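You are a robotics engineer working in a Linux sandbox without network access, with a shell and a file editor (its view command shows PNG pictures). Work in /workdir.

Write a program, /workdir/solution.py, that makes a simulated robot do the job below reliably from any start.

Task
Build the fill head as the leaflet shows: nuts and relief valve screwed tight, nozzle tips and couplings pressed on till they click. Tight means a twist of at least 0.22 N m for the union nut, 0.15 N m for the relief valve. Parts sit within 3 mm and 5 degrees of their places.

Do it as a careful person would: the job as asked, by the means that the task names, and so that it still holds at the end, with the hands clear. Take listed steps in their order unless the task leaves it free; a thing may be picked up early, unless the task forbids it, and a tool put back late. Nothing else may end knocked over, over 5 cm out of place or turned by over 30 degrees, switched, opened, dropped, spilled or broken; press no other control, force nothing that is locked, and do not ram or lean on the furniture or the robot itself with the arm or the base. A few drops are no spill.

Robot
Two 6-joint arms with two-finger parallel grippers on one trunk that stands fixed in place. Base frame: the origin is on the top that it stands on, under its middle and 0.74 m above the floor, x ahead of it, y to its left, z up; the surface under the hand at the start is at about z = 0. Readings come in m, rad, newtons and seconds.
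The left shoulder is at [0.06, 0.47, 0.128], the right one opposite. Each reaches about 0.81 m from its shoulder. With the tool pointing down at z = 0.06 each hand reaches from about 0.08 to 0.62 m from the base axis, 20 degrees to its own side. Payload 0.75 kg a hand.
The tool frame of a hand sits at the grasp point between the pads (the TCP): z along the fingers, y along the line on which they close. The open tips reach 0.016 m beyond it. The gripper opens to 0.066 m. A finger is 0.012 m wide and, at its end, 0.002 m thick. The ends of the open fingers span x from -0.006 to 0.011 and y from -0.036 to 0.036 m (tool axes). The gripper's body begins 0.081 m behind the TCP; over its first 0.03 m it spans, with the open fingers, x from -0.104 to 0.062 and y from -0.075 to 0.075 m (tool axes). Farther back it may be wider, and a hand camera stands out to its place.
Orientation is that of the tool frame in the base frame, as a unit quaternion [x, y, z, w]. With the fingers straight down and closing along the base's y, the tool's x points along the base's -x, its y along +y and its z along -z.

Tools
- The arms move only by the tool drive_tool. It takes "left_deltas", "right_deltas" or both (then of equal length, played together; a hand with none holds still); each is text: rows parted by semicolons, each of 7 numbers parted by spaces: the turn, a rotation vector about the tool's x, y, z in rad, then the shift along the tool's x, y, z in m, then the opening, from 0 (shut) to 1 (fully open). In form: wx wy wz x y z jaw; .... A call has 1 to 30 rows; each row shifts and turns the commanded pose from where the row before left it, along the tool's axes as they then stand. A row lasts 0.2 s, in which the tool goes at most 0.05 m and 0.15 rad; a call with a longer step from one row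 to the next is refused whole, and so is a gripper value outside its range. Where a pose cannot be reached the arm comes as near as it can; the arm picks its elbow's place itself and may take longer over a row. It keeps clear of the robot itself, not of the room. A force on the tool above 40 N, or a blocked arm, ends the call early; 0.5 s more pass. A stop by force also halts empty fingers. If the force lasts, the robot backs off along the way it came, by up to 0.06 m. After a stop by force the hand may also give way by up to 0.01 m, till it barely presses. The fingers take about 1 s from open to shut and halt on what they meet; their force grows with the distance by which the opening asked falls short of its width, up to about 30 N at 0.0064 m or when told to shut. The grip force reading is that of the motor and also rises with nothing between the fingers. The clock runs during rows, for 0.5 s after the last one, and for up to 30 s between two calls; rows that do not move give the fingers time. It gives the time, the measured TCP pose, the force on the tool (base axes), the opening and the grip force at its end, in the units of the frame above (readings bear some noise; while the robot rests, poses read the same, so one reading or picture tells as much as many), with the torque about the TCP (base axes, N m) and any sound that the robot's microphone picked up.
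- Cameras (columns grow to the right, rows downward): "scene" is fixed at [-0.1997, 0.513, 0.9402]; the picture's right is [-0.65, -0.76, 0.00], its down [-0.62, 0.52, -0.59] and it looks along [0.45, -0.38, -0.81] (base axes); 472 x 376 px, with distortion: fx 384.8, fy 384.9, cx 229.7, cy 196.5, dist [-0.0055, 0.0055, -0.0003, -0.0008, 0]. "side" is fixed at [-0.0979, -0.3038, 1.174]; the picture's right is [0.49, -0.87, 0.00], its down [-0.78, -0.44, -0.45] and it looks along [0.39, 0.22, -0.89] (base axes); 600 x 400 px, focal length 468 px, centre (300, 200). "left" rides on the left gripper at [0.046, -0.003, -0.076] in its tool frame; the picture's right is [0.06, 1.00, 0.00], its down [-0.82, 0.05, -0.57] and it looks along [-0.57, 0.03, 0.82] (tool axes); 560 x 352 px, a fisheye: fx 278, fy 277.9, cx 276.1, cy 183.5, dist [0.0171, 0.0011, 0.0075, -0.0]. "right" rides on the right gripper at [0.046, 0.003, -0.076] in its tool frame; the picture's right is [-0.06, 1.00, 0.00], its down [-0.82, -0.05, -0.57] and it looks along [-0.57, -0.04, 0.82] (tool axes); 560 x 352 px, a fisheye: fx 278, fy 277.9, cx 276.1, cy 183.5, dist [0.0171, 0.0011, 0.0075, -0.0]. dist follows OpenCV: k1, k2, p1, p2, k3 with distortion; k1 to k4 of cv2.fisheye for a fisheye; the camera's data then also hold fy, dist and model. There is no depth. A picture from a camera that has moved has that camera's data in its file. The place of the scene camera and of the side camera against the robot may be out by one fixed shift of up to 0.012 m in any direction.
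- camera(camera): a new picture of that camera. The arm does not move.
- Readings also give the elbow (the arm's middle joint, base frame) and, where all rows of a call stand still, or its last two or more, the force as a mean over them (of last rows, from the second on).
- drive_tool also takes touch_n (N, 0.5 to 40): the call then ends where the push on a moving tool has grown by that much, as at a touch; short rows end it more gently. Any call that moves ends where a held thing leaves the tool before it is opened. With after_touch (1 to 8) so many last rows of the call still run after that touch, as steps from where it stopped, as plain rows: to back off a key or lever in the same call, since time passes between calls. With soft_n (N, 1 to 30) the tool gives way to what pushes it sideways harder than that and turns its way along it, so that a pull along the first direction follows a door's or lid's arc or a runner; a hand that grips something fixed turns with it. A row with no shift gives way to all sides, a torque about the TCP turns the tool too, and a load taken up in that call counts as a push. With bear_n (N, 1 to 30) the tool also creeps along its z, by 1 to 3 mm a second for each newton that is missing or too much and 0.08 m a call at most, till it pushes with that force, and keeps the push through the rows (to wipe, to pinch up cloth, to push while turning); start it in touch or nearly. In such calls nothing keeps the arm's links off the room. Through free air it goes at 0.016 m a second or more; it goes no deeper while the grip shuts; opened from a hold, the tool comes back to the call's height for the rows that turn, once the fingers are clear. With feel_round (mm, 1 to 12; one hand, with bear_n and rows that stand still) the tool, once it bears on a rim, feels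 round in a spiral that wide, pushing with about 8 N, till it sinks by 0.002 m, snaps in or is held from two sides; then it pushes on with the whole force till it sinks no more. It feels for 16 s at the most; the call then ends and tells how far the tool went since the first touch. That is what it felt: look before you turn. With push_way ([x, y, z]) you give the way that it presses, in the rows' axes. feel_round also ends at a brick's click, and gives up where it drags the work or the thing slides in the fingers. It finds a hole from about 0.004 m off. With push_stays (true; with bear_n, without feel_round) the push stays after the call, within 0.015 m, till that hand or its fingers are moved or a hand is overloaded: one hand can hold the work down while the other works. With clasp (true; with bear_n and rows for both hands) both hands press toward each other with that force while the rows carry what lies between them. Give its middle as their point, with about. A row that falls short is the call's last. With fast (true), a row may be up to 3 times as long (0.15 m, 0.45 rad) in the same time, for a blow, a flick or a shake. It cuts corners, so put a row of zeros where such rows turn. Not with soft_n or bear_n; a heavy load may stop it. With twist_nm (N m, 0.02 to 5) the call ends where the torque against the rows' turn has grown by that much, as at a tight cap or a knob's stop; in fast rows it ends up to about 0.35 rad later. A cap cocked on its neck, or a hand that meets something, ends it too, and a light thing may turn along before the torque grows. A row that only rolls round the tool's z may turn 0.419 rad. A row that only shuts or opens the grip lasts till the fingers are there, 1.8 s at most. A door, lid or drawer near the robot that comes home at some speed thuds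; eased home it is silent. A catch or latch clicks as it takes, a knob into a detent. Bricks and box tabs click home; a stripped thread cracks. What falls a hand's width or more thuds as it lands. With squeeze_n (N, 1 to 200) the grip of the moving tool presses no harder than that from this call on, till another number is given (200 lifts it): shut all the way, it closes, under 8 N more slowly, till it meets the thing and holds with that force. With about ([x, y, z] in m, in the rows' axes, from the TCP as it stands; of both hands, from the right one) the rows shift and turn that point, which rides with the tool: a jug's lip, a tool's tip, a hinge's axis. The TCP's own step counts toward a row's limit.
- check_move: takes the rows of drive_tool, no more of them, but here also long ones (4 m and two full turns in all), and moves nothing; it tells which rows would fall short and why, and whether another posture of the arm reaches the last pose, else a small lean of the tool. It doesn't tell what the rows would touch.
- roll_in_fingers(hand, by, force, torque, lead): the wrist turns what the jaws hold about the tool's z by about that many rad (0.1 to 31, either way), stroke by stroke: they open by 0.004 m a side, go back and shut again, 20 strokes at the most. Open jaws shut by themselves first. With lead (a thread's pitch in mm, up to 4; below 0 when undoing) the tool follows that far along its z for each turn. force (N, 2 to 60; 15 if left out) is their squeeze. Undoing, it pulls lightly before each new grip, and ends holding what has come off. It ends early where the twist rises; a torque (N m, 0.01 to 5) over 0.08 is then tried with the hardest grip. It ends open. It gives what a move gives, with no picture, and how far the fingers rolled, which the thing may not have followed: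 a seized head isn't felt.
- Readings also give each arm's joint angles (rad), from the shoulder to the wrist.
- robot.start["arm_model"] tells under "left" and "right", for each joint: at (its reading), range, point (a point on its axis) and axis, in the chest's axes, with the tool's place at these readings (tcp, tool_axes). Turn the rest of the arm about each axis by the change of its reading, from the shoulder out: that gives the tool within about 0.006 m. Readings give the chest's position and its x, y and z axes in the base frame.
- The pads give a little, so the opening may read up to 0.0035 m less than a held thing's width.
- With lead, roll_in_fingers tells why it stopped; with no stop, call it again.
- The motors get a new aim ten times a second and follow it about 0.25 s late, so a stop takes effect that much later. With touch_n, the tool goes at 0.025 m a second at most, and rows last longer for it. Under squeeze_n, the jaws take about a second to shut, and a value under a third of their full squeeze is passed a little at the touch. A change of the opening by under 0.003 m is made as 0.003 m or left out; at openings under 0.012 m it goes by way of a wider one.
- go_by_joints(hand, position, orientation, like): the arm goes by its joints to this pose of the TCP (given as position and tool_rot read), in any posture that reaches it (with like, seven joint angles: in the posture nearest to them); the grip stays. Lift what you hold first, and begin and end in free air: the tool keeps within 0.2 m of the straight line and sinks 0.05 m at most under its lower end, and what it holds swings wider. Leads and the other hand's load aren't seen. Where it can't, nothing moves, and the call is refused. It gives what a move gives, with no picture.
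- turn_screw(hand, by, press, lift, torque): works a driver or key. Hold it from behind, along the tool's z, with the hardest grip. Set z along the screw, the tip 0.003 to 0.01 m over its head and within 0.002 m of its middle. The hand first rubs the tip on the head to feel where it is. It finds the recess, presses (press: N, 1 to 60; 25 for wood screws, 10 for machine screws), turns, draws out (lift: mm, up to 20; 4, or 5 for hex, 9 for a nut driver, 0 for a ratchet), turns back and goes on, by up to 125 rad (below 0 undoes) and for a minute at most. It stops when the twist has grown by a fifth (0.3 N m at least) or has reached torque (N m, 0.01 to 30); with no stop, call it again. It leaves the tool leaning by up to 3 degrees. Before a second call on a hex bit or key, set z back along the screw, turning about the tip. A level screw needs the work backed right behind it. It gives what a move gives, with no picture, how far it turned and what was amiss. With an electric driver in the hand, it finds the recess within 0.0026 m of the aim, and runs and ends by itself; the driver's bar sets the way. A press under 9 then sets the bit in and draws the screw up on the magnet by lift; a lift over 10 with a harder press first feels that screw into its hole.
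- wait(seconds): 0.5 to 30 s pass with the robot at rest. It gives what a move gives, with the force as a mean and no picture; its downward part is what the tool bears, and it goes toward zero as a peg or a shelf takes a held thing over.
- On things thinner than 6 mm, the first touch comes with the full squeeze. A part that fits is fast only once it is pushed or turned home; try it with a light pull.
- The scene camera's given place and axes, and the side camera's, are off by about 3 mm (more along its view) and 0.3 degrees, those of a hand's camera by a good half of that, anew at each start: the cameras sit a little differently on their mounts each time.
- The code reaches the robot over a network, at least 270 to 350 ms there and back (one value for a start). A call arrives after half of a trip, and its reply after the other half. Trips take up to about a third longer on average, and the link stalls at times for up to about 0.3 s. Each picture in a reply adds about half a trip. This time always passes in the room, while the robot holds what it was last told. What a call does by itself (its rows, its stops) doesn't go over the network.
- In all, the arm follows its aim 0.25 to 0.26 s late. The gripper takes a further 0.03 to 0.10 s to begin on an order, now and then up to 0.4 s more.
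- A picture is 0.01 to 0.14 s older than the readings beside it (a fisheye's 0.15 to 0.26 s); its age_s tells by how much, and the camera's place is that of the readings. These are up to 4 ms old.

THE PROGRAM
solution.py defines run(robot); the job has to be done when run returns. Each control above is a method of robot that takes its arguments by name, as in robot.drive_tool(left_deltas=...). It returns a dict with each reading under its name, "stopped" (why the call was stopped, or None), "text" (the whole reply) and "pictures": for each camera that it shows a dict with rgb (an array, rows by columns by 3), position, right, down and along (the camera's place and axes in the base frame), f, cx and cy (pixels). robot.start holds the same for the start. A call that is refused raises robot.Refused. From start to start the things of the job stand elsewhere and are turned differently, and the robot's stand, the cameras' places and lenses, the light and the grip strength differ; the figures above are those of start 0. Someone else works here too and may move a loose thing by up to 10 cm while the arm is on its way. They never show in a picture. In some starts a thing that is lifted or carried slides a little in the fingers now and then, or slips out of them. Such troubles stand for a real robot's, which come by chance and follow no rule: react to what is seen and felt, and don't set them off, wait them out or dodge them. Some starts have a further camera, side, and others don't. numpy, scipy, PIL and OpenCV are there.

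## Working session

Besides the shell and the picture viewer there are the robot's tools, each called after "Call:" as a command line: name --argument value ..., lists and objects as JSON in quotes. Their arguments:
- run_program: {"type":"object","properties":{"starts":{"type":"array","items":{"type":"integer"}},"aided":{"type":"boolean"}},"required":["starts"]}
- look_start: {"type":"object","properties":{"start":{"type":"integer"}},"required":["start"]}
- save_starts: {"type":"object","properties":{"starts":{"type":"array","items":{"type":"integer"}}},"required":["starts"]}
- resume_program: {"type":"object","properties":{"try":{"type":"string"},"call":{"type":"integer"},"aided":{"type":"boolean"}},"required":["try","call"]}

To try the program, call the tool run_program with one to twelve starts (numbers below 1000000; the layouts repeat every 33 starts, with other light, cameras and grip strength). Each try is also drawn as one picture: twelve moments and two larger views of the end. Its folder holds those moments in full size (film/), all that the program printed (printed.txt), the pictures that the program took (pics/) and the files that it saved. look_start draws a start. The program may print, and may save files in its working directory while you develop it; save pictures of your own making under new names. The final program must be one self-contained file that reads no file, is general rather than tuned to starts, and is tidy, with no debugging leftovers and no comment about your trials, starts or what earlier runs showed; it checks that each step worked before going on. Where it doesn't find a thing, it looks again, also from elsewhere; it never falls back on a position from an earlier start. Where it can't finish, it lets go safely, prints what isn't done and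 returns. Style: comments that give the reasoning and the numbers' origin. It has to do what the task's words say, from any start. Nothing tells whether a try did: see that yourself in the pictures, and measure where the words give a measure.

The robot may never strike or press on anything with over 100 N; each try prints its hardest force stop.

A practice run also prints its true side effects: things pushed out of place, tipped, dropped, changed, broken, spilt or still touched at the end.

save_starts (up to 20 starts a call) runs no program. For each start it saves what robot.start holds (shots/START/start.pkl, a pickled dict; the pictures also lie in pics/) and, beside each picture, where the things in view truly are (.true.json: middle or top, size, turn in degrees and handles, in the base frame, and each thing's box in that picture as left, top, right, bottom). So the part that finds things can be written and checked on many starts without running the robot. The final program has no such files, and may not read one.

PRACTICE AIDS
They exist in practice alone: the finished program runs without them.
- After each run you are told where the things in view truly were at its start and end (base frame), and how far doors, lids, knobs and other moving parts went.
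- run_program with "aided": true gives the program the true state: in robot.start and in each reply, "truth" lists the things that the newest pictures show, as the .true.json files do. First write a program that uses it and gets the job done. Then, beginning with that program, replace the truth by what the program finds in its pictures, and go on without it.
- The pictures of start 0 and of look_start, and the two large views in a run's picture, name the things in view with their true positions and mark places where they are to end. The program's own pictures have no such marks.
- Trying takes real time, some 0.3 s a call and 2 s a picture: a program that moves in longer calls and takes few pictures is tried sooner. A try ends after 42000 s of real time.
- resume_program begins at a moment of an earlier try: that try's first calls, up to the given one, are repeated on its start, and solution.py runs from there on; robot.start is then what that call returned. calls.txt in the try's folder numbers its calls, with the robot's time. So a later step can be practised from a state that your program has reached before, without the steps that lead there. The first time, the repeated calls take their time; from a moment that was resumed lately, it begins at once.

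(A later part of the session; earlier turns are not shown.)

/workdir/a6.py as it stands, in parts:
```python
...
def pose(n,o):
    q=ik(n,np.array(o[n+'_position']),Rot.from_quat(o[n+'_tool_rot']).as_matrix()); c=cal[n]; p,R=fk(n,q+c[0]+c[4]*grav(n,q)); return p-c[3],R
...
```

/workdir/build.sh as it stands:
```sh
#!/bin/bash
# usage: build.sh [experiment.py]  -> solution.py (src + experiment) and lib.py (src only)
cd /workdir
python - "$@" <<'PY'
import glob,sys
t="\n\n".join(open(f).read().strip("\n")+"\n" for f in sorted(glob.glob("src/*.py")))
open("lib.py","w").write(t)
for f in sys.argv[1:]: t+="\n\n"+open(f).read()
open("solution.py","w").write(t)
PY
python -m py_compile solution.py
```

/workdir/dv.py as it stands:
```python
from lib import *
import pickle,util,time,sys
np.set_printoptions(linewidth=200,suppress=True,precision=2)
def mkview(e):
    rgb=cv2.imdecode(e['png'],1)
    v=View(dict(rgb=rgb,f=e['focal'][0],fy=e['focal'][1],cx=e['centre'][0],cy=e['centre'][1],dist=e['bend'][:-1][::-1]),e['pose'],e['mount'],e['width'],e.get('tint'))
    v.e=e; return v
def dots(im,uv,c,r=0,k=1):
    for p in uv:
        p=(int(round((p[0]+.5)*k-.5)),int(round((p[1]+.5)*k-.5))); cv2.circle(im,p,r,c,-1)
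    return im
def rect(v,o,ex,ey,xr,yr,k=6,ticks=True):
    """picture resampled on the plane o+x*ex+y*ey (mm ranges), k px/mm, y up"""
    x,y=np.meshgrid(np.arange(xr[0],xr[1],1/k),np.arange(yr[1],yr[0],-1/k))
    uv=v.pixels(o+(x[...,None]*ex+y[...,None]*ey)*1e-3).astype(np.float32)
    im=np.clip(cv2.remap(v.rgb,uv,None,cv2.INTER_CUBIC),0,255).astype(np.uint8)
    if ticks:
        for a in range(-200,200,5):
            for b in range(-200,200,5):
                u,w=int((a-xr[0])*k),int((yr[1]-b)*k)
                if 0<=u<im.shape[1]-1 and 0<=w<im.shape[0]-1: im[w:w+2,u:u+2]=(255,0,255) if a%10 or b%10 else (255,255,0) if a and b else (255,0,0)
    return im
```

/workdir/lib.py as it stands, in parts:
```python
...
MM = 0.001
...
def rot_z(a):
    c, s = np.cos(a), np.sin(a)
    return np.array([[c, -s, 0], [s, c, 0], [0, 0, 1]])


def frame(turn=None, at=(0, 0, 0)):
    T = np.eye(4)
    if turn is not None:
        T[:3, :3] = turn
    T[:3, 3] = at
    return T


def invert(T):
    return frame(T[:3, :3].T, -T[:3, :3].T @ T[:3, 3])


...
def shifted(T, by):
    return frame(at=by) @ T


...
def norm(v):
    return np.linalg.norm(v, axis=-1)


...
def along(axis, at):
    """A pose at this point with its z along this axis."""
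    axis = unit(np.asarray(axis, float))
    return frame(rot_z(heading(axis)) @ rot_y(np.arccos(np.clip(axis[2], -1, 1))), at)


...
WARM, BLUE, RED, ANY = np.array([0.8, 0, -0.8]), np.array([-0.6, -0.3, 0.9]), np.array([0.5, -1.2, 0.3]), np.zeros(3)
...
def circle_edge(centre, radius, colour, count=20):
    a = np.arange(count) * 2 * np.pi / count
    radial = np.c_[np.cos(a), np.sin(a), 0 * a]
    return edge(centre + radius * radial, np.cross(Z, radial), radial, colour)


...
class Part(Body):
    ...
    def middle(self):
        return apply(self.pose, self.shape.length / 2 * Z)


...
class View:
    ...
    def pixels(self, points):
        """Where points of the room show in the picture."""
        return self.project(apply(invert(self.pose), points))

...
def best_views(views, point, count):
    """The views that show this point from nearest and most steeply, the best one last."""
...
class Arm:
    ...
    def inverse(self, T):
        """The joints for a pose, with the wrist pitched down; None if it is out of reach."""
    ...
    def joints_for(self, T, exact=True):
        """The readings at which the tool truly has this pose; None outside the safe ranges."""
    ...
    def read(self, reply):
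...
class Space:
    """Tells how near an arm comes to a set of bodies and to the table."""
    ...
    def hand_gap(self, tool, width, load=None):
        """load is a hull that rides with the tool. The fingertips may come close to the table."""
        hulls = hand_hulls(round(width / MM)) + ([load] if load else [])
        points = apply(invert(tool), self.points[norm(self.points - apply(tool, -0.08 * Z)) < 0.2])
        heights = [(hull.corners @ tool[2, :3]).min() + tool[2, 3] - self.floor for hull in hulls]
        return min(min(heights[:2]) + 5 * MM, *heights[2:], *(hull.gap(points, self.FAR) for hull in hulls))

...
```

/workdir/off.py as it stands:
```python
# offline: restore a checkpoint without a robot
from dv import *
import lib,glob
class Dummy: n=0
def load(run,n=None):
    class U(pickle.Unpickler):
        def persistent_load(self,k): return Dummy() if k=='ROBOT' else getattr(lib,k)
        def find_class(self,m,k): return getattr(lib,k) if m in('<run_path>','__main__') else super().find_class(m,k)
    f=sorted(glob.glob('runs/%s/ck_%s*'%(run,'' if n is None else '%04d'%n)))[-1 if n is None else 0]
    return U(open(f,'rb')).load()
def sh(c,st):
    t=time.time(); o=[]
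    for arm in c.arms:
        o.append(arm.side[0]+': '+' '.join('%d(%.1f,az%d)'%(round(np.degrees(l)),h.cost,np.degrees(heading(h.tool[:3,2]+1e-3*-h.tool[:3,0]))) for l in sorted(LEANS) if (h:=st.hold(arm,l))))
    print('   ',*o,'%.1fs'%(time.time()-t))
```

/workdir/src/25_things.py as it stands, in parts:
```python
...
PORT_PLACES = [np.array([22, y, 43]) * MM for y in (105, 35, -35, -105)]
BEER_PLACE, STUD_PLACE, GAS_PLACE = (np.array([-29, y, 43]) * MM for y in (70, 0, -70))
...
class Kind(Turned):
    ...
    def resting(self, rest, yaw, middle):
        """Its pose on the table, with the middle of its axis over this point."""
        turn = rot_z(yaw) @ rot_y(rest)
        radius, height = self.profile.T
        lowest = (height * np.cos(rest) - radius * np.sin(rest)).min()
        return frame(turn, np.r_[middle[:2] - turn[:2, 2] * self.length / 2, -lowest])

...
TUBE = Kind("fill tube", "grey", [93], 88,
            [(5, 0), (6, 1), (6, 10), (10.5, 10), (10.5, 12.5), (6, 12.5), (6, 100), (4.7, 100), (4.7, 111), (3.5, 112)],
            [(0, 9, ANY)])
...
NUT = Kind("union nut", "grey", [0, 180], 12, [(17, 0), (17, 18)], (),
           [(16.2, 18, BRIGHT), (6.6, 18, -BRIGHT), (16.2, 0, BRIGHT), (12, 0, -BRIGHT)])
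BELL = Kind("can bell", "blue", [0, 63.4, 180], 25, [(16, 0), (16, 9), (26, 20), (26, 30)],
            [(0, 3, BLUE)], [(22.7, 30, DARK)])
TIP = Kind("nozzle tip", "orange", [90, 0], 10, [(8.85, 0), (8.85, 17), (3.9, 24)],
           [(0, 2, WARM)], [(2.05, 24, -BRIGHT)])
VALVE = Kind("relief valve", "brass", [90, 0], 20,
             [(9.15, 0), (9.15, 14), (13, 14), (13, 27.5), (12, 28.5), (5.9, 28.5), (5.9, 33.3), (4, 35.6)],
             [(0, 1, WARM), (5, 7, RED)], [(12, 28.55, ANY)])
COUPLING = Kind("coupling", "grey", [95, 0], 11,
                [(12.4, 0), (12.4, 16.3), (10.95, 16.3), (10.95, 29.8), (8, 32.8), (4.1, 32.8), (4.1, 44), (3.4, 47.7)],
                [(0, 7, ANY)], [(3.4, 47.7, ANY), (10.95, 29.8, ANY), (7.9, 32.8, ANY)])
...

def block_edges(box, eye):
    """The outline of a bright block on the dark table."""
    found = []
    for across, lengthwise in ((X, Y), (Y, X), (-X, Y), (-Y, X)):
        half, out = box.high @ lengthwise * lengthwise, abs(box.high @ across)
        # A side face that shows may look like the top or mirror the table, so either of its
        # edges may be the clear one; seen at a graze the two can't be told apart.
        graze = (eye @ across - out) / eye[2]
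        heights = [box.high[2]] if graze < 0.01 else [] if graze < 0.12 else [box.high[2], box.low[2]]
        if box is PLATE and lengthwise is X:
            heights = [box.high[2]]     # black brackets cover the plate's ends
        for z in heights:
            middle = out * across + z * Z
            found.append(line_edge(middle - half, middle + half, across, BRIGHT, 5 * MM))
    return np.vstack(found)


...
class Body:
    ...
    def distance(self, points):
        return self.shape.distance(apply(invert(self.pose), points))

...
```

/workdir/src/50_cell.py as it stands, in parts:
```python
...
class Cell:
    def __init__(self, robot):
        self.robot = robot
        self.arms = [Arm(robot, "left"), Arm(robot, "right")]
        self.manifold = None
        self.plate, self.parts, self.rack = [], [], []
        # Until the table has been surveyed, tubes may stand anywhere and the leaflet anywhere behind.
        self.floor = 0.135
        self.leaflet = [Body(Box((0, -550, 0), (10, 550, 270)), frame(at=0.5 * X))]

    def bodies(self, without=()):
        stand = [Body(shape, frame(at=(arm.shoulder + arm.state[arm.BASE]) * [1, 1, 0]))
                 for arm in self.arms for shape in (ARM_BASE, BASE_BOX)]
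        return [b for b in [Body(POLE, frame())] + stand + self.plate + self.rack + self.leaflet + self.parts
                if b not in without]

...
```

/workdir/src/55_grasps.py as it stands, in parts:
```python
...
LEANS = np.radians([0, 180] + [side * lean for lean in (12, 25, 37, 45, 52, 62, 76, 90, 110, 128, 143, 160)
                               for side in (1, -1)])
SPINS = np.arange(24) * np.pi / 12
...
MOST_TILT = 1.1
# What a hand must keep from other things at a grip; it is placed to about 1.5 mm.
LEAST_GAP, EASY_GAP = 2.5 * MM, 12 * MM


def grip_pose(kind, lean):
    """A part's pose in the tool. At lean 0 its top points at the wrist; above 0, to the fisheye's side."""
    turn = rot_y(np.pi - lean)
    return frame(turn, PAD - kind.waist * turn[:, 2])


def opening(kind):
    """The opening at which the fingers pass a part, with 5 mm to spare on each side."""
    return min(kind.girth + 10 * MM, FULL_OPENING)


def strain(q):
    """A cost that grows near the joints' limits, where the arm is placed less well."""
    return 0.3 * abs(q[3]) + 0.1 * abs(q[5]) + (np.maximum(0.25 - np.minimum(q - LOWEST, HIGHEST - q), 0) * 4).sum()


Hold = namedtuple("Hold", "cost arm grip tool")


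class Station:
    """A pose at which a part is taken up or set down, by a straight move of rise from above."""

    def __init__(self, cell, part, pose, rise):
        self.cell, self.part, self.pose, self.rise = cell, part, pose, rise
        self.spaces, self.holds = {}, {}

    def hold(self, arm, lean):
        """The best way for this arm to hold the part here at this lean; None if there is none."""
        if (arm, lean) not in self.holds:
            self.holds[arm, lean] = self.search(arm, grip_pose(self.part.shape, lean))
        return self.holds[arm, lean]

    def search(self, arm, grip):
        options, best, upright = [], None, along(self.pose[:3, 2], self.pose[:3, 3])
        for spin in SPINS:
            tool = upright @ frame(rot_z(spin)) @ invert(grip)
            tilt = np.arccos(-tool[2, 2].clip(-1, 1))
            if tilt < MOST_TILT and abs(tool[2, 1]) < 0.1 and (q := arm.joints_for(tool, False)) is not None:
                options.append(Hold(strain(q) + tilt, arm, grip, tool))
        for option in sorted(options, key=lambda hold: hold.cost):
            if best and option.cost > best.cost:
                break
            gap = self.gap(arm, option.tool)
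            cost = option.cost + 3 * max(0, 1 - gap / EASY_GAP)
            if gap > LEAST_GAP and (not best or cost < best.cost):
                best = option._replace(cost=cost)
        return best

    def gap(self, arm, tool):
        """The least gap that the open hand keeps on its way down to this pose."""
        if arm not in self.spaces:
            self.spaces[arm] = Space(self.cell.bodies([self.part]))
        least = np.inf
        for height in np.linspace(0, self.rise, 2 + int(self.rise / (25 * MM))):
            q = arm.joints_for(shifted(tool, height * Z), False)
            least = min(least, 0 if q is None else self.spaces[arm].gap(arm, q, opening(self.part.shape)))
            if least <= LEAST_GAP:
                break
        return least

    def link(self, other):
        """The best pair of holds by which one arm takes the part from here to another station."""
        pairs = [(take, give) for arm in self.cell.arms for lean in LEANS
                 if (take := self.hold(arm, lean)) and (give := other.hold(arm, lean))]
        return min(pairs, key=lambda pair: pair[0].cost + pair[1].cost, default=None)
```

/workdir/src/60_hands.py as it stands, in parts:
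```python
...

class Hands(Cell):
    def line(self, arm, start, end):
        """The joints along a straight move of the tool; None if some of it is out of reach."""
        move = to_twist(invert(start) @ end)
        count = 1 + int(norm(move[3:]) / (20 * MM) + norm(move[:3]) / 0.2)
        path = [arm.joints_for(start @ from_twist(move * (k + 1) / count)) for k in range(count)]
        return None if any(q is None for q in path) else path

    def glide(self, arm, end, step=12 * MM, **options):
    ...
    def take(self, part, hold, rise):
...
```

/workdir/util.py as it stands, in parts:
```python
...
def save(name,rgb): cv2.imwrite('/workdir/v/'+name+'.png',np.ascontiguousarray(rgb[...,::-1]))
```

```bash
cd /workdir && cat runs/024_start0/trace.txt | grep -v "^    v" | awk '/^  [0-9]/{p=$0; if($0~/heard|stop/)print; next} {print $0 " |" substr(p,1,75)}' | cut -c1-160
```

```text
roll -2.60 q -2.596 lag -0.007 T 0.039 |  187 393s r [279 -84  69] off [-0.7 -1.3 -2.8] w36.1 g0 F [-4 -6  0] Mz -0
MEASURE relief valve [-28.3  -0.1  51.8] ax [-0.3 -0.3] sig [0.2 0.2 0.1] share 0.89 |  187 393s r [279 -84  69] off [-0.7 -1.3 -2.8] w36.1 g0 F [-4 -6  0] Mz -
roll -1.30 q -1.310 lag 0.012 T -0.098 |  190 399s r [277 -78  68] off [-3.4  4.1 -3.1] w23.2 g5 F [2 7 0] Mz 0.10 
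roll 0.00 q -0.007 lag 0.010 T -0.039 |  191 402s r [281 -81  68] off [ 0.6  0.8 -3.4] w23.2 g5 F [4 7 2] Mz 0.04 
roll 1.30 q 1.293 lag 0.009 T -0.052 |  192 405s r [279 -81  68] off [-0.3  1.1 -3.4] w23.2 g5 F [0 0 0] Mz 0.05 
roll 2.60 q 2.593 lag 0.010 T -0.021 |  193 408s r [280 -81  68] off [ 0.5  1.5 -3.8] w23.2 g5 F [3 5 0] Mz 0.02 
roll -2.60 q -2.593 lag -0.010 T 0.051 |  196 419s r [279 -83  66] off [-1.  -0.6 -5.1] w36.1 g0 F [2 3 1] Mz -0.05
MEASURE relief valve [-28.4  -0.2  50.6] ax [-0.  0.] sig [0.2 0.2 0.1] share 0.87 |  196 419s r [279 -83  66] off [-1.  -0.6 -5.1] w36.1 g0 F [2 3 1] Mz -0.05
roll -1.30 q -1.301 lag 0.004 T -0.089 |  199 425s r [278 -79  66] off [-1.9  2.9 -5.5] w22.8 g8 F [ 2  4 -1] Mz 0.
roll 0.00 q -0.003 lag 0.006 T -0.040 |  200 428s r [281 -80  66] off [ 1.   2.3 -5.8] w22.8 g8 F [ 4  7 -1] Mz 0.
roll 1.30 q 1.300 lag 0.002 T -0.019 |  201 431s r [280 -81  66] off [ 0.   0.9 -5.8] w22.8 g9 F [4 6 0] Mz 0.02 
roll 2.60 q 2.600 lag 0.002 T -0.040 |  202 434s r [280 -81  65] off [ 0.4  1.  -6.1] w22.4 g8 F [6 9 1] Mz 0.04 
roll -2.60 q -2.600 lag -0.003 T 0.039 |  205 445s r [278 -83  64] off [-1.6 -1.2 -7. ] w35.7 g0 F [ 0 -1  0] Mz -0
MEASURE relief valve [-28.6  -0.2  49.2] ax [0.1 0.1] sig [0.2 0.2 0.1] share 0.89 |  205 445s r [278 -83  64] off [-1.6 -1.2 -7. ] w35.7 g0 F [ 0 -1  0] Mz -0
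roll -1.30 q -1.310 lag 0.013 T -0.061 |  208 451s r [277 -79  64] off [-2.8  3.4 -7. ] w23.2 g6 F [ 1  4 -9] Mz 0.
roll 0.00 q 0.000 lag 0.003 T -0.002 |  209 454s r [280 -82  64] off [ 0.3  0.3 -7.2] w22.8 g5 F [2 3 0] Mz 0.00 
roll 1.30 q 1.293 lag 0.010 T -0.077 |  210 457s r [278 -81  64] off [-1.4  1.3 -7.4] w22.8 g6 F [4 8 0] Mz 0.08 
roll 2.60 q 2.601 lag 0.002 T -0.051 |  211 460s r [280 -81  64] off [ 0.2  1.  -7.5] w22.8 g5 F [3 7 0] Mz 0.05 
roll -2.60 q -2.604 lag 0.001 T -0.008 |  214 471s r [278 -83  64] off [-1.6 -1.  -7.6] w35.7 g0 F [0 1 0] Mz 0.01 
MEASURE relief valve [-28.5  -0.2  47.9] ax [ 0.2 -0.1] sig [0.2 0.2 0.1] share 0.86 |  214 471s r [278 -83  64] off [-1.6 -1.  -7.6] w35.7 g0 F [0 1 0] Mz 0.01
roll -1.30 q -1.303 lag 0.005 T -0.069 |  217 477s r [278 -79  64] off [-2.5  3.1 -7.5] w23.2 g6 F [ 5 12  0] Mz 0.
roll 0.00 q -0.013 lag 0.016 T -0.080 |  218 480s r [280 -82  63] off [ 0.1  0.1 -8. ] w22.8 g5 F [ 4  6 -1] Mz 0.
roll 1.30 q 1.292 lag 0.011 T -0.156 |  219 483s r [274 -80  64] off [-5.8  1.9 -7.9] w23.2 g5 F [-2  5  0] Mz 0.
=== checkpoint 219 snug |  219 483s r [274 -80  64] off [-5.8  1.9 -7.9] w23.2 g5 F [-2  5  0] Mz 0.
roll -1.00 q -0.995 lag -0.008 T 0.069 |  221 489s r [279 -84  63] off [-0.9 -1.3 -7.9] w35.7 g0 F [-1 -3 -1] Mz -0
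MEASURE relief valve [-29.   -1.1  47.5] ax [-0.2  1.1] sig [0.2 0.1 0.1] share 0.89 |  221 489s r [279 -84  63] off [-0.9 -1.3 -7.9] w35.7 g0 F [-1 -3 -1] Mz -
roll -0.98 q -0.989 lag 0.012 T -0.129 |  224 493s r [281 -82  64] off [ 0.7  0.5 -7.8] w23.2 g6 F [ 2  2 -1] Mz 0.
roll -0.96 q -0.971 lag 0.013 T -0.140 |  225 495s r [281 -82  64] off [ 0.7  0.6 -7.8] w23.2 g6 F [ 2  4 -1] Mz 0.
roll -0.93 q -0.942 lag 0.015 T -0.130 |  226 496s r [281 -82  64] off [ 0.4  0.5 -7.7] w23.2 g5 F [4 6 1] Mz 0.13 
roll -0.90 q -0.909 lag 0.011 T -0.111 |  227 497s r [281 -81  64] off [ 0.2  0.8 -7.6] w23.2 g6 F [ 3  5 -1] Mz 0.
roll -0.85 q -0.855 lag 0.007 T -0.100 |  228 499s r [281 -82  64] off [ 0.4  0.6 -7.6] w23.2 g4 F [2 5 0] Mz 0.10 
roll -0.80 q -0.804 lag 0.006 T -0.070 |  229 500s r [281 -82  64] off [ 0.5  0.1 -7.6] w23.2 g4 F [1 1 0] Mz 0.07 
roll -0.60 q -0.608 lag 0.011 T -0.140 |  230 501s r [281 -83  64] off [ 0.6 -0.7 -7.5] w23.2 g6 F [6 7 1] Mz 0.14 
roll -0.30 q -0.305 lag 0.008 T -0.090 |  231 503s r [280 -83  64] off [ 0.1 -1.2 -7.5] w23.2 g5 F [4 6 2] Mz 0.09 
roll 0.30 q 0.291 lag 0.011 T -0.109 |  232 505s r [279 -83  63] off [-1.1 -0.9 -8.2] w22.8 g9 F [2 2 1] Mz 0.11 
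roll -1.00 q -0.996 lag -0.007 T 0.039 |  234 510s r [279 -83  63] off [-1.3 -1.2 -8.2] w35.7 g0 F [ 1  2 -1] Mz -0
MEASURE relief valve [-29.   -1.   47.4] ax [-0.4  0.9] sig [0.2 0.1 0.1] share 0.88 |  234 510s r [279 -83  63] off [-1.3 -1.2 -8.2] w35.7 g0 F [ 1  2 -1] Mz -
roll -0.98 q -0.990 lag 0.013 T -0.189 |  237 514s r [281 -82  63] off [ 0.8  0.5 -8.4] w22.8 g15 F [3 2 0] Mz 0.19
roll -0.96 q -0.976 lag 0.018 T -0.229 |  238 515s r [281 -82  63] off [ 0.8  0.5 -8.4] w22.8 g14 F [2 3 0] Mz 0.23
roll -0.93 q -0.949 lag 0.022 T -0.219 |  239 516s r [281 -82  63] off [ 0.8  0.5 -8.4] w22.8 g14 F [ 2  3 -1] Mz 0
roll -0.90 q -0.919 lag 0.022 T -0.229 |  240 517s r [281 -82  63] off [ 0.8  0.5 -8.4] w22.8 g14 F [3 2 1] Mz 0.23
roll -0.85 q -0.867 lag 0.020 T -0.260 |  241 519s r [281 -82  63] off [ 0.8  0.5 -8.4] w22.8 g14 F [3 3 0] Mz 0.26
roll -0.80 q -0.825 lag 0.028 T -0.290 |  242 520s r [281 -82  63] off [ 0.7  0.5 -8.4] w22.8 g14 F [2 3 0] Mz 0.29
roll -0.60 q -0.631 lag 0.034 T -0.321 |  243 521s r [281 -81  63] off [ 0.6  0.7 -8.4] w22.8 g14 F [5 5 0] Mz 0.32
roll -0.30 q -0.325 lag 0.027 T -0.330 |  244 523s r [280 -84  63] off [-0.  -1.5 -8.2] w22.8 g14 F [0 0 0] Mz 0.33
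roll 0.30 q 0.275 lag 0.028 T -0.350 |  245 525s r [279 -83  63] off [-1.2 -1.  -8.6] w22.8 g14 F [0 2 0] Mz 0.35
roll -1.00 q -0.997 lag -0.005 T 0.029 |  247 530s r [279 -84  63] off [-1.1 -1.4 -8.6] w35.7 g0 F [ 0 -2 -2] Mz -0
MEASURE relief valve [-29.1  -1.   47.4] ax [-0.3  1.1] sig [0.2 0.1 0.1] share 0.89 |  247 530s r [279 -84  63] off [-1.1 -1.4 -8.6] w35.7 g0 F [ 0 -2 -2] Mz -
roll -0.98 q -1.007 lag 0.029 T -0.340 |  250 533s r [281 -82  63] off [ 1.2 -0.  -8.6] w22.8 g30 F [ 2  2 -2] Mz 0
roll -0.96 q -1.005 lag 0.048 T -0.579 |  251 534s r [281 -82  63] off [ 1.2 -0.  -8.6] w22.8 g30 F [ 3  2 -1] Mz 0
roll -0.93 q -0.983 lag 0.056 T -0.690 |  252 536s r [281 -82  63] off [ 1.1  0.2 -8.6] w22.8 g30 F [ 3  2 -2] Mz 0
roll -0.90 q -0.948 lag 0.051 T -0.671 |  253 537s r [281 -82  63] off [ 0.9  0.5 -8.6] w22.8 g30 F [ 4  3 -1] Mz 0
roll -0.85 q -0.898 lag 0.050 T -0.661 |  254 538s r [281 -82  63] off [ 0.5  0.8 -8.5] w22.8 g30 F [ 6 10 -1] Mz 0
roll -0.80 q -0.842 lag 0.045 T -0.650 |  255 539s r [281 -81  63] off [ 0.3  1.5 -8.5] w22.4 g30 F [ 7 10  0] Mz 0
roll -0.60 q -0.653 lag 0.055 T -0.800 |  256 541s r [280 -79  62] off [ 0.1  3.2 -8.8] w22.8 g30 F [ 6 11 -1] Mz 0
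roll -0.30 q -0.354 lag 0.057 T -0.751 |  257 542s r [280 -82  63] off [ 0.4  0.1 -8.8] w22.4 g30 F [4 5 0] Mz 0.75
roll 0.30 q 0.247 lag 0.056 T -0.802 |  258 544s r [279 -83  62] off [-0.9 -0.9 -9.2] w22.4 g29 F [1 0 0] Mz 0.80
MEASURE relief valve [-29.7   0.1  47. ] ax [0.7 0.4] sig [0.2 0.1 0.2] share 0.91 |  259 546s r [278 -83  62] off [-1.3 -1.3 -9.2] w35.3 g0 F [ 1  1 -1] Mz 0.
=== checkpoint 261 tight |  261 549s r [279 -84 102] off [-0.  -0.2 -0. ] w35.3 g0 F [-1  0 -5] Mz -0
```

```bash
cd /workdir
python - <<'E'
p='src/55_grasps.py'; s=open(p).read()
a=s.index('class Station:')
s=s[:a]+'''class Station:
    """A pose at which a part is taken up or set down, by a straight move of rise from above."""

    def __init__(self, arms, space, kind, pose, rise):
        self.arms, self.space, self.kind, self.pose, self.rise = arms, space, kind, pose, rise
        self.holds = {}

    def hold(self, arm, lean):
        """The best way for this arm to hold the part here at this lean; None if there is none."""
        if (arm, lean) not in self.holds:
            self.holds[arm, lean] = self.search(arm, grip_pose(self.kind, lean))
        return self.holds[arm, lean]

    def search(self, arm, grip):
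        options, best, axis = [], None, along(self.pose[:3, 2], self.pose[:3, 3])
        # The fingers close along a level line: any line will do for a standing part.
        for spin in SPINS if abs(axis[2, 2]) > 0.99 else (0, np.pi):
            tool = axis @ frame(rot_z(spin)) @ invert(grip)
            tilt = np.arccos(-tool[2, 2].clip(-1, 1))
            if tilt < MOST_TILT and (q := arm.joints_for(tool, False)) is not None:
                options.append(Hold(strain(q) + tilt, arm, grip, tool))
        for option in sorted(options, key=lambda hold: hold.cost):
            if best and option.cost > best.cost:
                break
            gap = self.gap(arm, option.tool)
            cost = option.cost + 3 * max(0, 1 - gap / EASY_GAP)
            if gap > LEAST_GAP and (not best or cost < best.cost):
                best = option._replace(cost=cost)
        return best

    def gap(self, arm, tool):
        """The least gap that the open hand keeps on its way down to this pose."""
        least = np.inf
        for height in np.linspace(0, self.rise, 2 + int(self.rise / (25 * MM))):
            q = arm.joints_for(shifted(tool, height * Z), False)
            least = min(least, 0 if q is None else self.space.gap(arm, q, opening(self.kind)))
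            if least <= LEAST_GAP:
                break
        return least

    def link(self, other):
        """The best leg by which one arm brings the part from here to another station, or None."""
        first, second = sorted((self, other), key=lambda station: -len(station.holds))
        legs = [Leg(self.hold(arm, lean).cost + other.hold(arm, lean).cost, self, self.hold(arm, lean),
                    other, other.hold(arm, lean))
                for arm in self.arms for lean in LEANS if first.hold(arm, lean) and second.hold(arm, lean)]
        return min(legs, key=lambda leg: leg.cost, default=None)


def cheapest(ways):
    return min(ways, key=lambda way: sum(leg.cost + LEG_COST for leg in way), default=None)


def plan_way(start, goal, stops):
    """The legs that bring a part from start to goal, set down at up to two of the stops between."""
    ways = [[leg] for leg in [start.link(goal)] if leg]
    if ways and ways[0][0].cost < LEG_COST + 2:
        return ways[0]
    firsts, lasts = [], []
    for stop in stops:
        last = stop.link(goal)
        first = start.link(stop) if last or len(firsts) < 12 else None
        firsts, lasts = firsts + [first] * bool(first), lasts + [last] * bool(last)
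        if first and last:
            ways.append([first, last])
            if len(ways) > 8:
                break
    if not ways:
        for first, last in product(*(sorted(legs, key=lambda leg: leg.cost)[:8] for legs in (firsts, lasts))):
            if middle := first.goal.link(last.start):
                ways.append([first, middle, last])
    return cheapest(ways)
'''
s=s.replace('''Hold = namedtuple("Hold", "cost arm grip tool")
''','''Hold = namedtuple("Hold", "cost arm grip tool")
Leg = namedtuple("Leg", "cost start take goal give")
''')
s=s.replace('''LEAST_GAP, EASY_GAP = 2.5 * MM, 12 * MM
''','''LEAST_GAP, EASY_GAP = 2.5 * MM, 12 * MM
# What it is worth to save setting a part down once more, against tilt (rad) and tight gaps.
LEG_COST = 3
''')
open(p,'w').write(s)

p='src/25_things.py'; s=open(p).read()
s=s.replace('''def block_edges(''','''class Seat:
    """Where a part belongs: place is that of its foot in the manifold's axes.

    Above that, its foot meets the top of what it goes on at entry, and unpressed it stays at rest.
    """

    def __init__(self, name, kind, base, height, entry, rest=0.0):
        self.name, self.kind, self.place = name, kind, base + height * MM * Z
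        self.entry, self.rest = entry * MM, rest * MM
        self.part, self.done = None, False


def leaflet_steps():
    """The seats in the leaflet's order. The rack stands on the left, so the far port comes first."""
    ports = list(enumerate(PORT_PLACES, 1))[::-1]
    return [Seat("relief valve", VALVE, STUD_PLACE, 4.3, 11.2, 4.5),
            *(Seat(f"fill tube {k}", TUBE, place, 4, 10) for k, place in ports),
            *(Seat(f"union nut {k}", NUT, place, 2.5, 113.5, 7.5) for k, place in ports),
            *(Seat(f"can bell {k}", BELL, place, 20.5, 95.5) for k, place in ports),
            *(Seat(f"nozzle tip {k}", TIP, place, 104, 12, 4) for k, place in ports),
            Seat("grey coupling on GAS", COUPLING, GAS_PLACE, 5, 15.5, 5),
            Seat("black coupling on BEER", COUPLING, BEER_PLACE, 5, 15.5, 5)]


def block_edges(''',1)
open(p,'w').write(s)
E
cat > src/58_ways.py <<'E'
class Planner(Cell):
    RISE = 40 * MM      # over a loose part: the fingers then clear its neighbours, and it fills the picture

    def seat_pose(self, seat, height=0.0):
        return shifted(self.manifold, seat.place + height * Z)

    def bare_spots(self, part):
        """Places on the table with room for a part and the fingers, spread out, the most useful first."""
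        grid = np.array(list(product(np.arange(0.1, 0.5, 0.02), np.arange(-0.5, 0.5, 0.02), [10 * MM])))
        room = np.min([body.distance(grid) for body in self.bodies([part])], 0) - part.shape.length / 2
        grid, room = grid[room > 25 * MM], room[room > 25 * MM]
        # Both arms reach best in the middle, in front of the manifold.
        worth = np.minimum(room, 60 * MM) * 4 - norm(grid - 0.18 * X)
        spots = []
        for spot in grid[np.argsort(-worth)]:
            if all(norm(spot - other) > 0.05 + 0.12 * abs(spot[1]) for other in spots):
                spots.append(spot)
        return spots

    def stops(self, part, space, seat=None):
        """Stations at which a part may wait: a tube in a free port, anything on the table."""
        kind = part.shape
        if kind is TUBE:
            for other in self.seats:
                if other.kind is TUBE and other is not seat and not other.part:
                    yield self.seat_station(other, space)
        rest = kind.rests[0]
        for spot in self.bare_spots(part):
            for yaw in np.arange(12) * 5 * np.pi / 6 if rest else [0]:
                yield Station(self.arms, space, kind, kind.resting(rest, yaw, spot), self.RISE)

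    def seat_station(self, seat, space, height=None):
        height = (seat.rest if seat.kind in (VALVE, NUT) else 0) if height is None else height
        return Station(self.arms, space, seat.kind, self.seat_pose(seat, height), seat.entry - height + 15 * MM, seat)

    def way(self, part, seat):
        space = Space(self.bodies([part]))
        start = Station(self.arms, space, part.shape, part.pose, self.RISE)
        return plan_way(start, self.seat_station(seat, space), self.stops(part, space, seat))
E
sed -i 's/def __init__(self, arms, space, kind, pose, rise):/def __init__(self, arms, space, kind, pose, rise, seat=None):/; s/        self.holds = {}/        self.seat, self.holds = seat, {}/' src/55_grasps.py
sed -i 's/class Hands(Cell)/class Hands(Planner)/' src/60_hands.py
sed -i 's/        self.plate, self.parts, self.rack = \[\], \[\], \[\]/        self.plate, self.parts, self.rack, self.seats = [], [], [], leaflet_steps()/' src/50_cell.py
./build.sh; cat >> off.py <<'E'
def lean_of(h): return round(np.degrees(np.arctan2(h.grip[0,2],-h.grip[2,2])))
def ws(way): return 'NONE' if not way else ' > '.join('%s%d(%.1f+%.1f)%s'%(l.take.arm.side[0],lean_of(l.take),l.take.cost,l.give.cost,'' if l is way[-1] else '@'+(l.goal.seat.name[-1] if l.goal.seat else '%.2f,%.2f'%tuple(l.goal.pose[:2,3]))) for l in way)
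def dry(c,skip=0):
    if not hasattr(c,'seats'): c.seats=leaflet_steps()
    for seat in c.seats[skip:]:
        t=time.time(); cand=[p for p in c.parts if p.shape is seat.kind and p.state!='fitted']
        if seat.kind is COUPLING: cand=[(max if 'grey' in seat.name else min)(cand,key=lambda p:p.shade)]
        W=[(p,c.way(p,seat)) for p in cand]; ok=[x for x in W if x[1]]
        p,w=min(ok,key=lambda x:sum(l.cost+3 for l in x[1])) if ok else W[0]
        print(seat.name,ws(w),'| others',[len(w) if w else 0 for _,w in W],'%.1fs'%(time.time()-t))
        p.pose,p.state,seat.part=c.seat_pose(seat),'fitted',p
E
python -c "
from off import *
dry(load('011_start0',108))"
```

```text
relief valve l90(1.7+0.0)@0.19,-0.02 > r-62(1.0+1.6) | others [2] 0.8s
fill tube 4 l-45(1.2+0.9) | others [1, 1, 1, 1] 1.0s
fill tube 3 l-37(1.0+0.7) | others [1, 1, 1] 0.7s
fill tube 2 l-12(0.2+0.2) | others [1, 1] 0.4s
fill tube 1 l0(0.0+0.0) | others [1] 0.2s
union nut 4 r-25(1.2+1.5) | others [1, 1, 2, 2] 18.1s
union nut 3 r-52(2.8+1.8) | others [1, 1, 1] 16.7s
union nut 2 l-37(1.6+2.5) | others [1, 1] 1.1s
union nut 1 l-25(1.0+1.4) | others [1] 1.0s
can bell 4 r0(0.0+0.0) | others [1, 1, 1, 1] 1.4s
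can bell 3 r0(0.0+0.0) | others [1, 1, 1] 2.2s
can bell 2 r0(0.0+0.0) | others [1, 1] 1.3s
can bell 1 r-12(0.2+0.2) | others [1] 0.5s
nozzle tip 4 r-62(2.0+2.5) | others [1, 1, 2, 1] 3.6s
nozzle tip 3 r62(2.2+2.4) | others [1, 2, 1] 3.8s
nozzle tip 2 r62(3.0+2.4) | others [1, 2] 3.1s
nozzle tip 1 r90(0.9+1.0)@0.19,0.01 > l-62(2.0+2.5) | others [2] 1.8s
grey coupling on GAS r52(1.5+2.6) | others [1] 0.1s
black coupling on BEER NONE | others [0] 8.4s
```

```bash
cd /workdir && cat > t8.py <<'E'
from off import *
c=load('011_start0',108); p=c.parts[2]; print(p.middle()*1e3,p.pose[:3,2],[a.shoulder for a in c.arms],[a.state[a.BASE]*1e3 for a in c.arms])
sp=Space(c.bodies([p])); st=Station(c.arms,sp,p.shape,p.pose,.04); R=c.arms[1]
for lean in np.radians([45,62,76,90,110,128,143]):
  for spin in (0,np.pi):
   for sg in (1,-1):
    g=grip_pose(p.shape,lean*sg); T=along(p.pose[:3,2],p.pose[:3,3])@frame(rot_z(spin))@invert(g)
    if T[2,2]<-.4: 
        q=R.inverse(T); print(round(np.degrees(lean*sg)),'tilt %.2f'%np.arccos(-T[2,2]),q,'hand gap %.1f'%(1e3*sp.hand_gap(T,.035)), '%.1f'%(1e3*st.gap(R,T)))
L=pickle.load(open('runs/011_start0/log.pkl','rb'))['log']; V=[mkview(e) for e in L if e['side']=='right']
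ims=[]
for v in best_views(V,p.middle(),3): ims.append(rect(v,p.middle(),X,Y,(-110,110),(-110,110),2.3,False))
util.save('m',util.grid(ims,3))
E
python t8.py
```

```text
[ 155.32 -375.2    11.71] [ 0.89 -0.46  0.  ] [array([0.06, 0.47, 0.13]), array([ 0.06, -0.47,  0.13])] [array([-4.93, -1.43, -0.79]), array([5.04, 0.73, 0.58])]
-45 tilt 0.78 [0.14 0.07 2.59 0.46 1.2  0.29] hand gap -6.2 -6.2
45 tilt 0.78 [ 0.16  0.04  2.6   0.46  1.22 -2.83] hand gap 0.6 0.6
-62 tilt 0.49 [ 0.3  -0.2   2.69  0.39  1.05  0.52] hand gap 1.1 1.1
62 tilt 0.49 [ 0.32 -0.22  2.7   0.4   1.06 -2.6 ] hand gap 1.1 1.1
-76 tilt 0.24 [ 0.52 -0.39  2.75  0.26  0.93  0.83] hand gap 0.7 0.7
76 tilt 0.24 [ 0.56 -0.41  2.76  0.26  0.93 -2.27] hand gap 0.7 0.7
-90 tilt 0.00 [ 0.85 -0.51  2.8  -0.    0.85  1.33] hand gap 0.6 0.6
90 tilt 0.00 [ 0.9  -0.51  2.8  -0.    0.85 -1.76] hand gap -0.1 -0.1
-110 tilt 0.35 [ 1.4  -0.44  2.81 -0.42  0.93  2.16] hand gap -2.6 -2.6
110 tilt 0.35 [ 1.44 -0.42  2.81 -0.42  0.92 -0.94] hand gap -3.0 -3.0
-128 tilt 0.66 [ 1.75 -0.18  2.77 -0.59  1.08  2.65] hand gap -5.7 -5.7
128 tilt 0.66 [ 1.77 -0.15  2.76 -0.58  1.07 -0.46] hand gap -6.7 -6.7
-143 tilt 0.93 [ 1.91  0.08  2.71 -0.62  1.2   2.89] hand gap -9.3 0.0
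143 tilt 0.93 [ 1.93  0.12  2.7  -0.62  1.18 -0.24] hand gap -28.9 -28.9Traceback (most recent call last):
  File "/workdir/t8.py", line 13, in <module>
    util.save('m',util.grid(ims,3))
                  ~~~~~~~~~^^^^^^^
  File "/workdir/util.py", line 26, in grid
    h=max(i.shape[0] for i in ims); w=max(i.shape[1] for i in ims)
ValueError: max() iterable argument is empty
```

View /workdir/v/m.png

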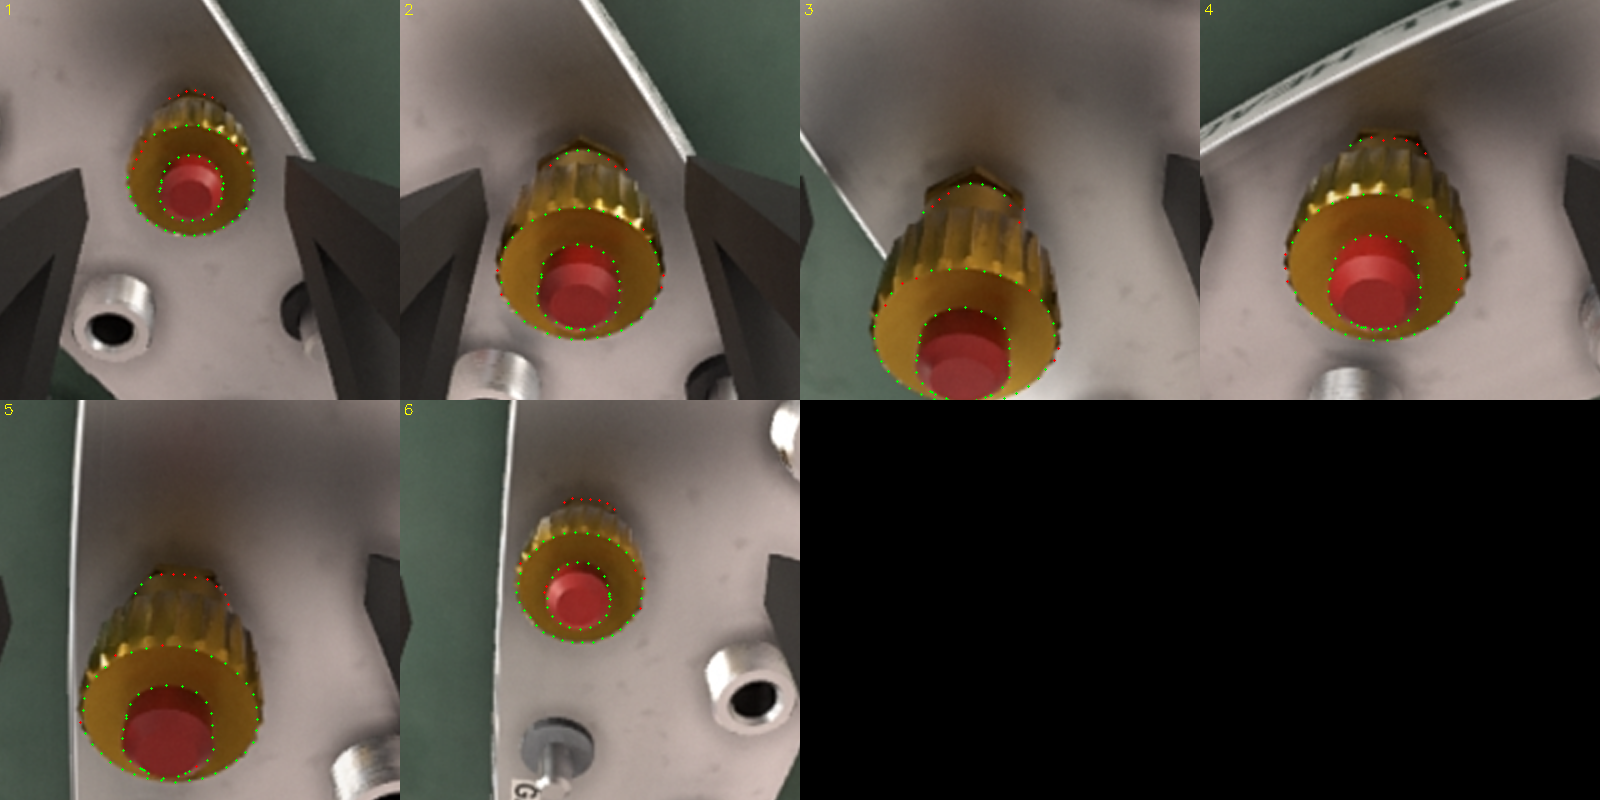

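```bash
cd /workdir && cat > t8.py <<'E'
from off import *
L=pickle.load(open('runs/009_start0/log.pkl','rb'))['log']; V=[mkview(e) for e in L if e['side']=='right']
p=np.array([.158,-.377,.0]); ims=[]; b=np.array([.069,-.469,0])
for v in best_views(V,p+.01*Z,3):
    im=cv2.resize(np.clip(255*(v.rgb/255)**.55,0,255).astype(np.uint8),None,fx=2.5,fy=2.5,interpolation=cv2.INTER_CUBIC)
    for r,z in ((106,0),(106,8),(72,79)): dots(im,v.pixels(circle_edge(b+z*MM*Z,r*MM,ANY,60)[:,:3]),(255,255,0),1,2.5)
    u=(v.pixels(p)*2.5).astype(int); u=np.clip(u,260,[1400-260,880-260]); ims.append(im[u[1]-260:u[1]+260,u[0]-260:u[0]+260])
util.save('m',util.grid(ims,3))
E
python t8.py
```

```text
(no output)
```

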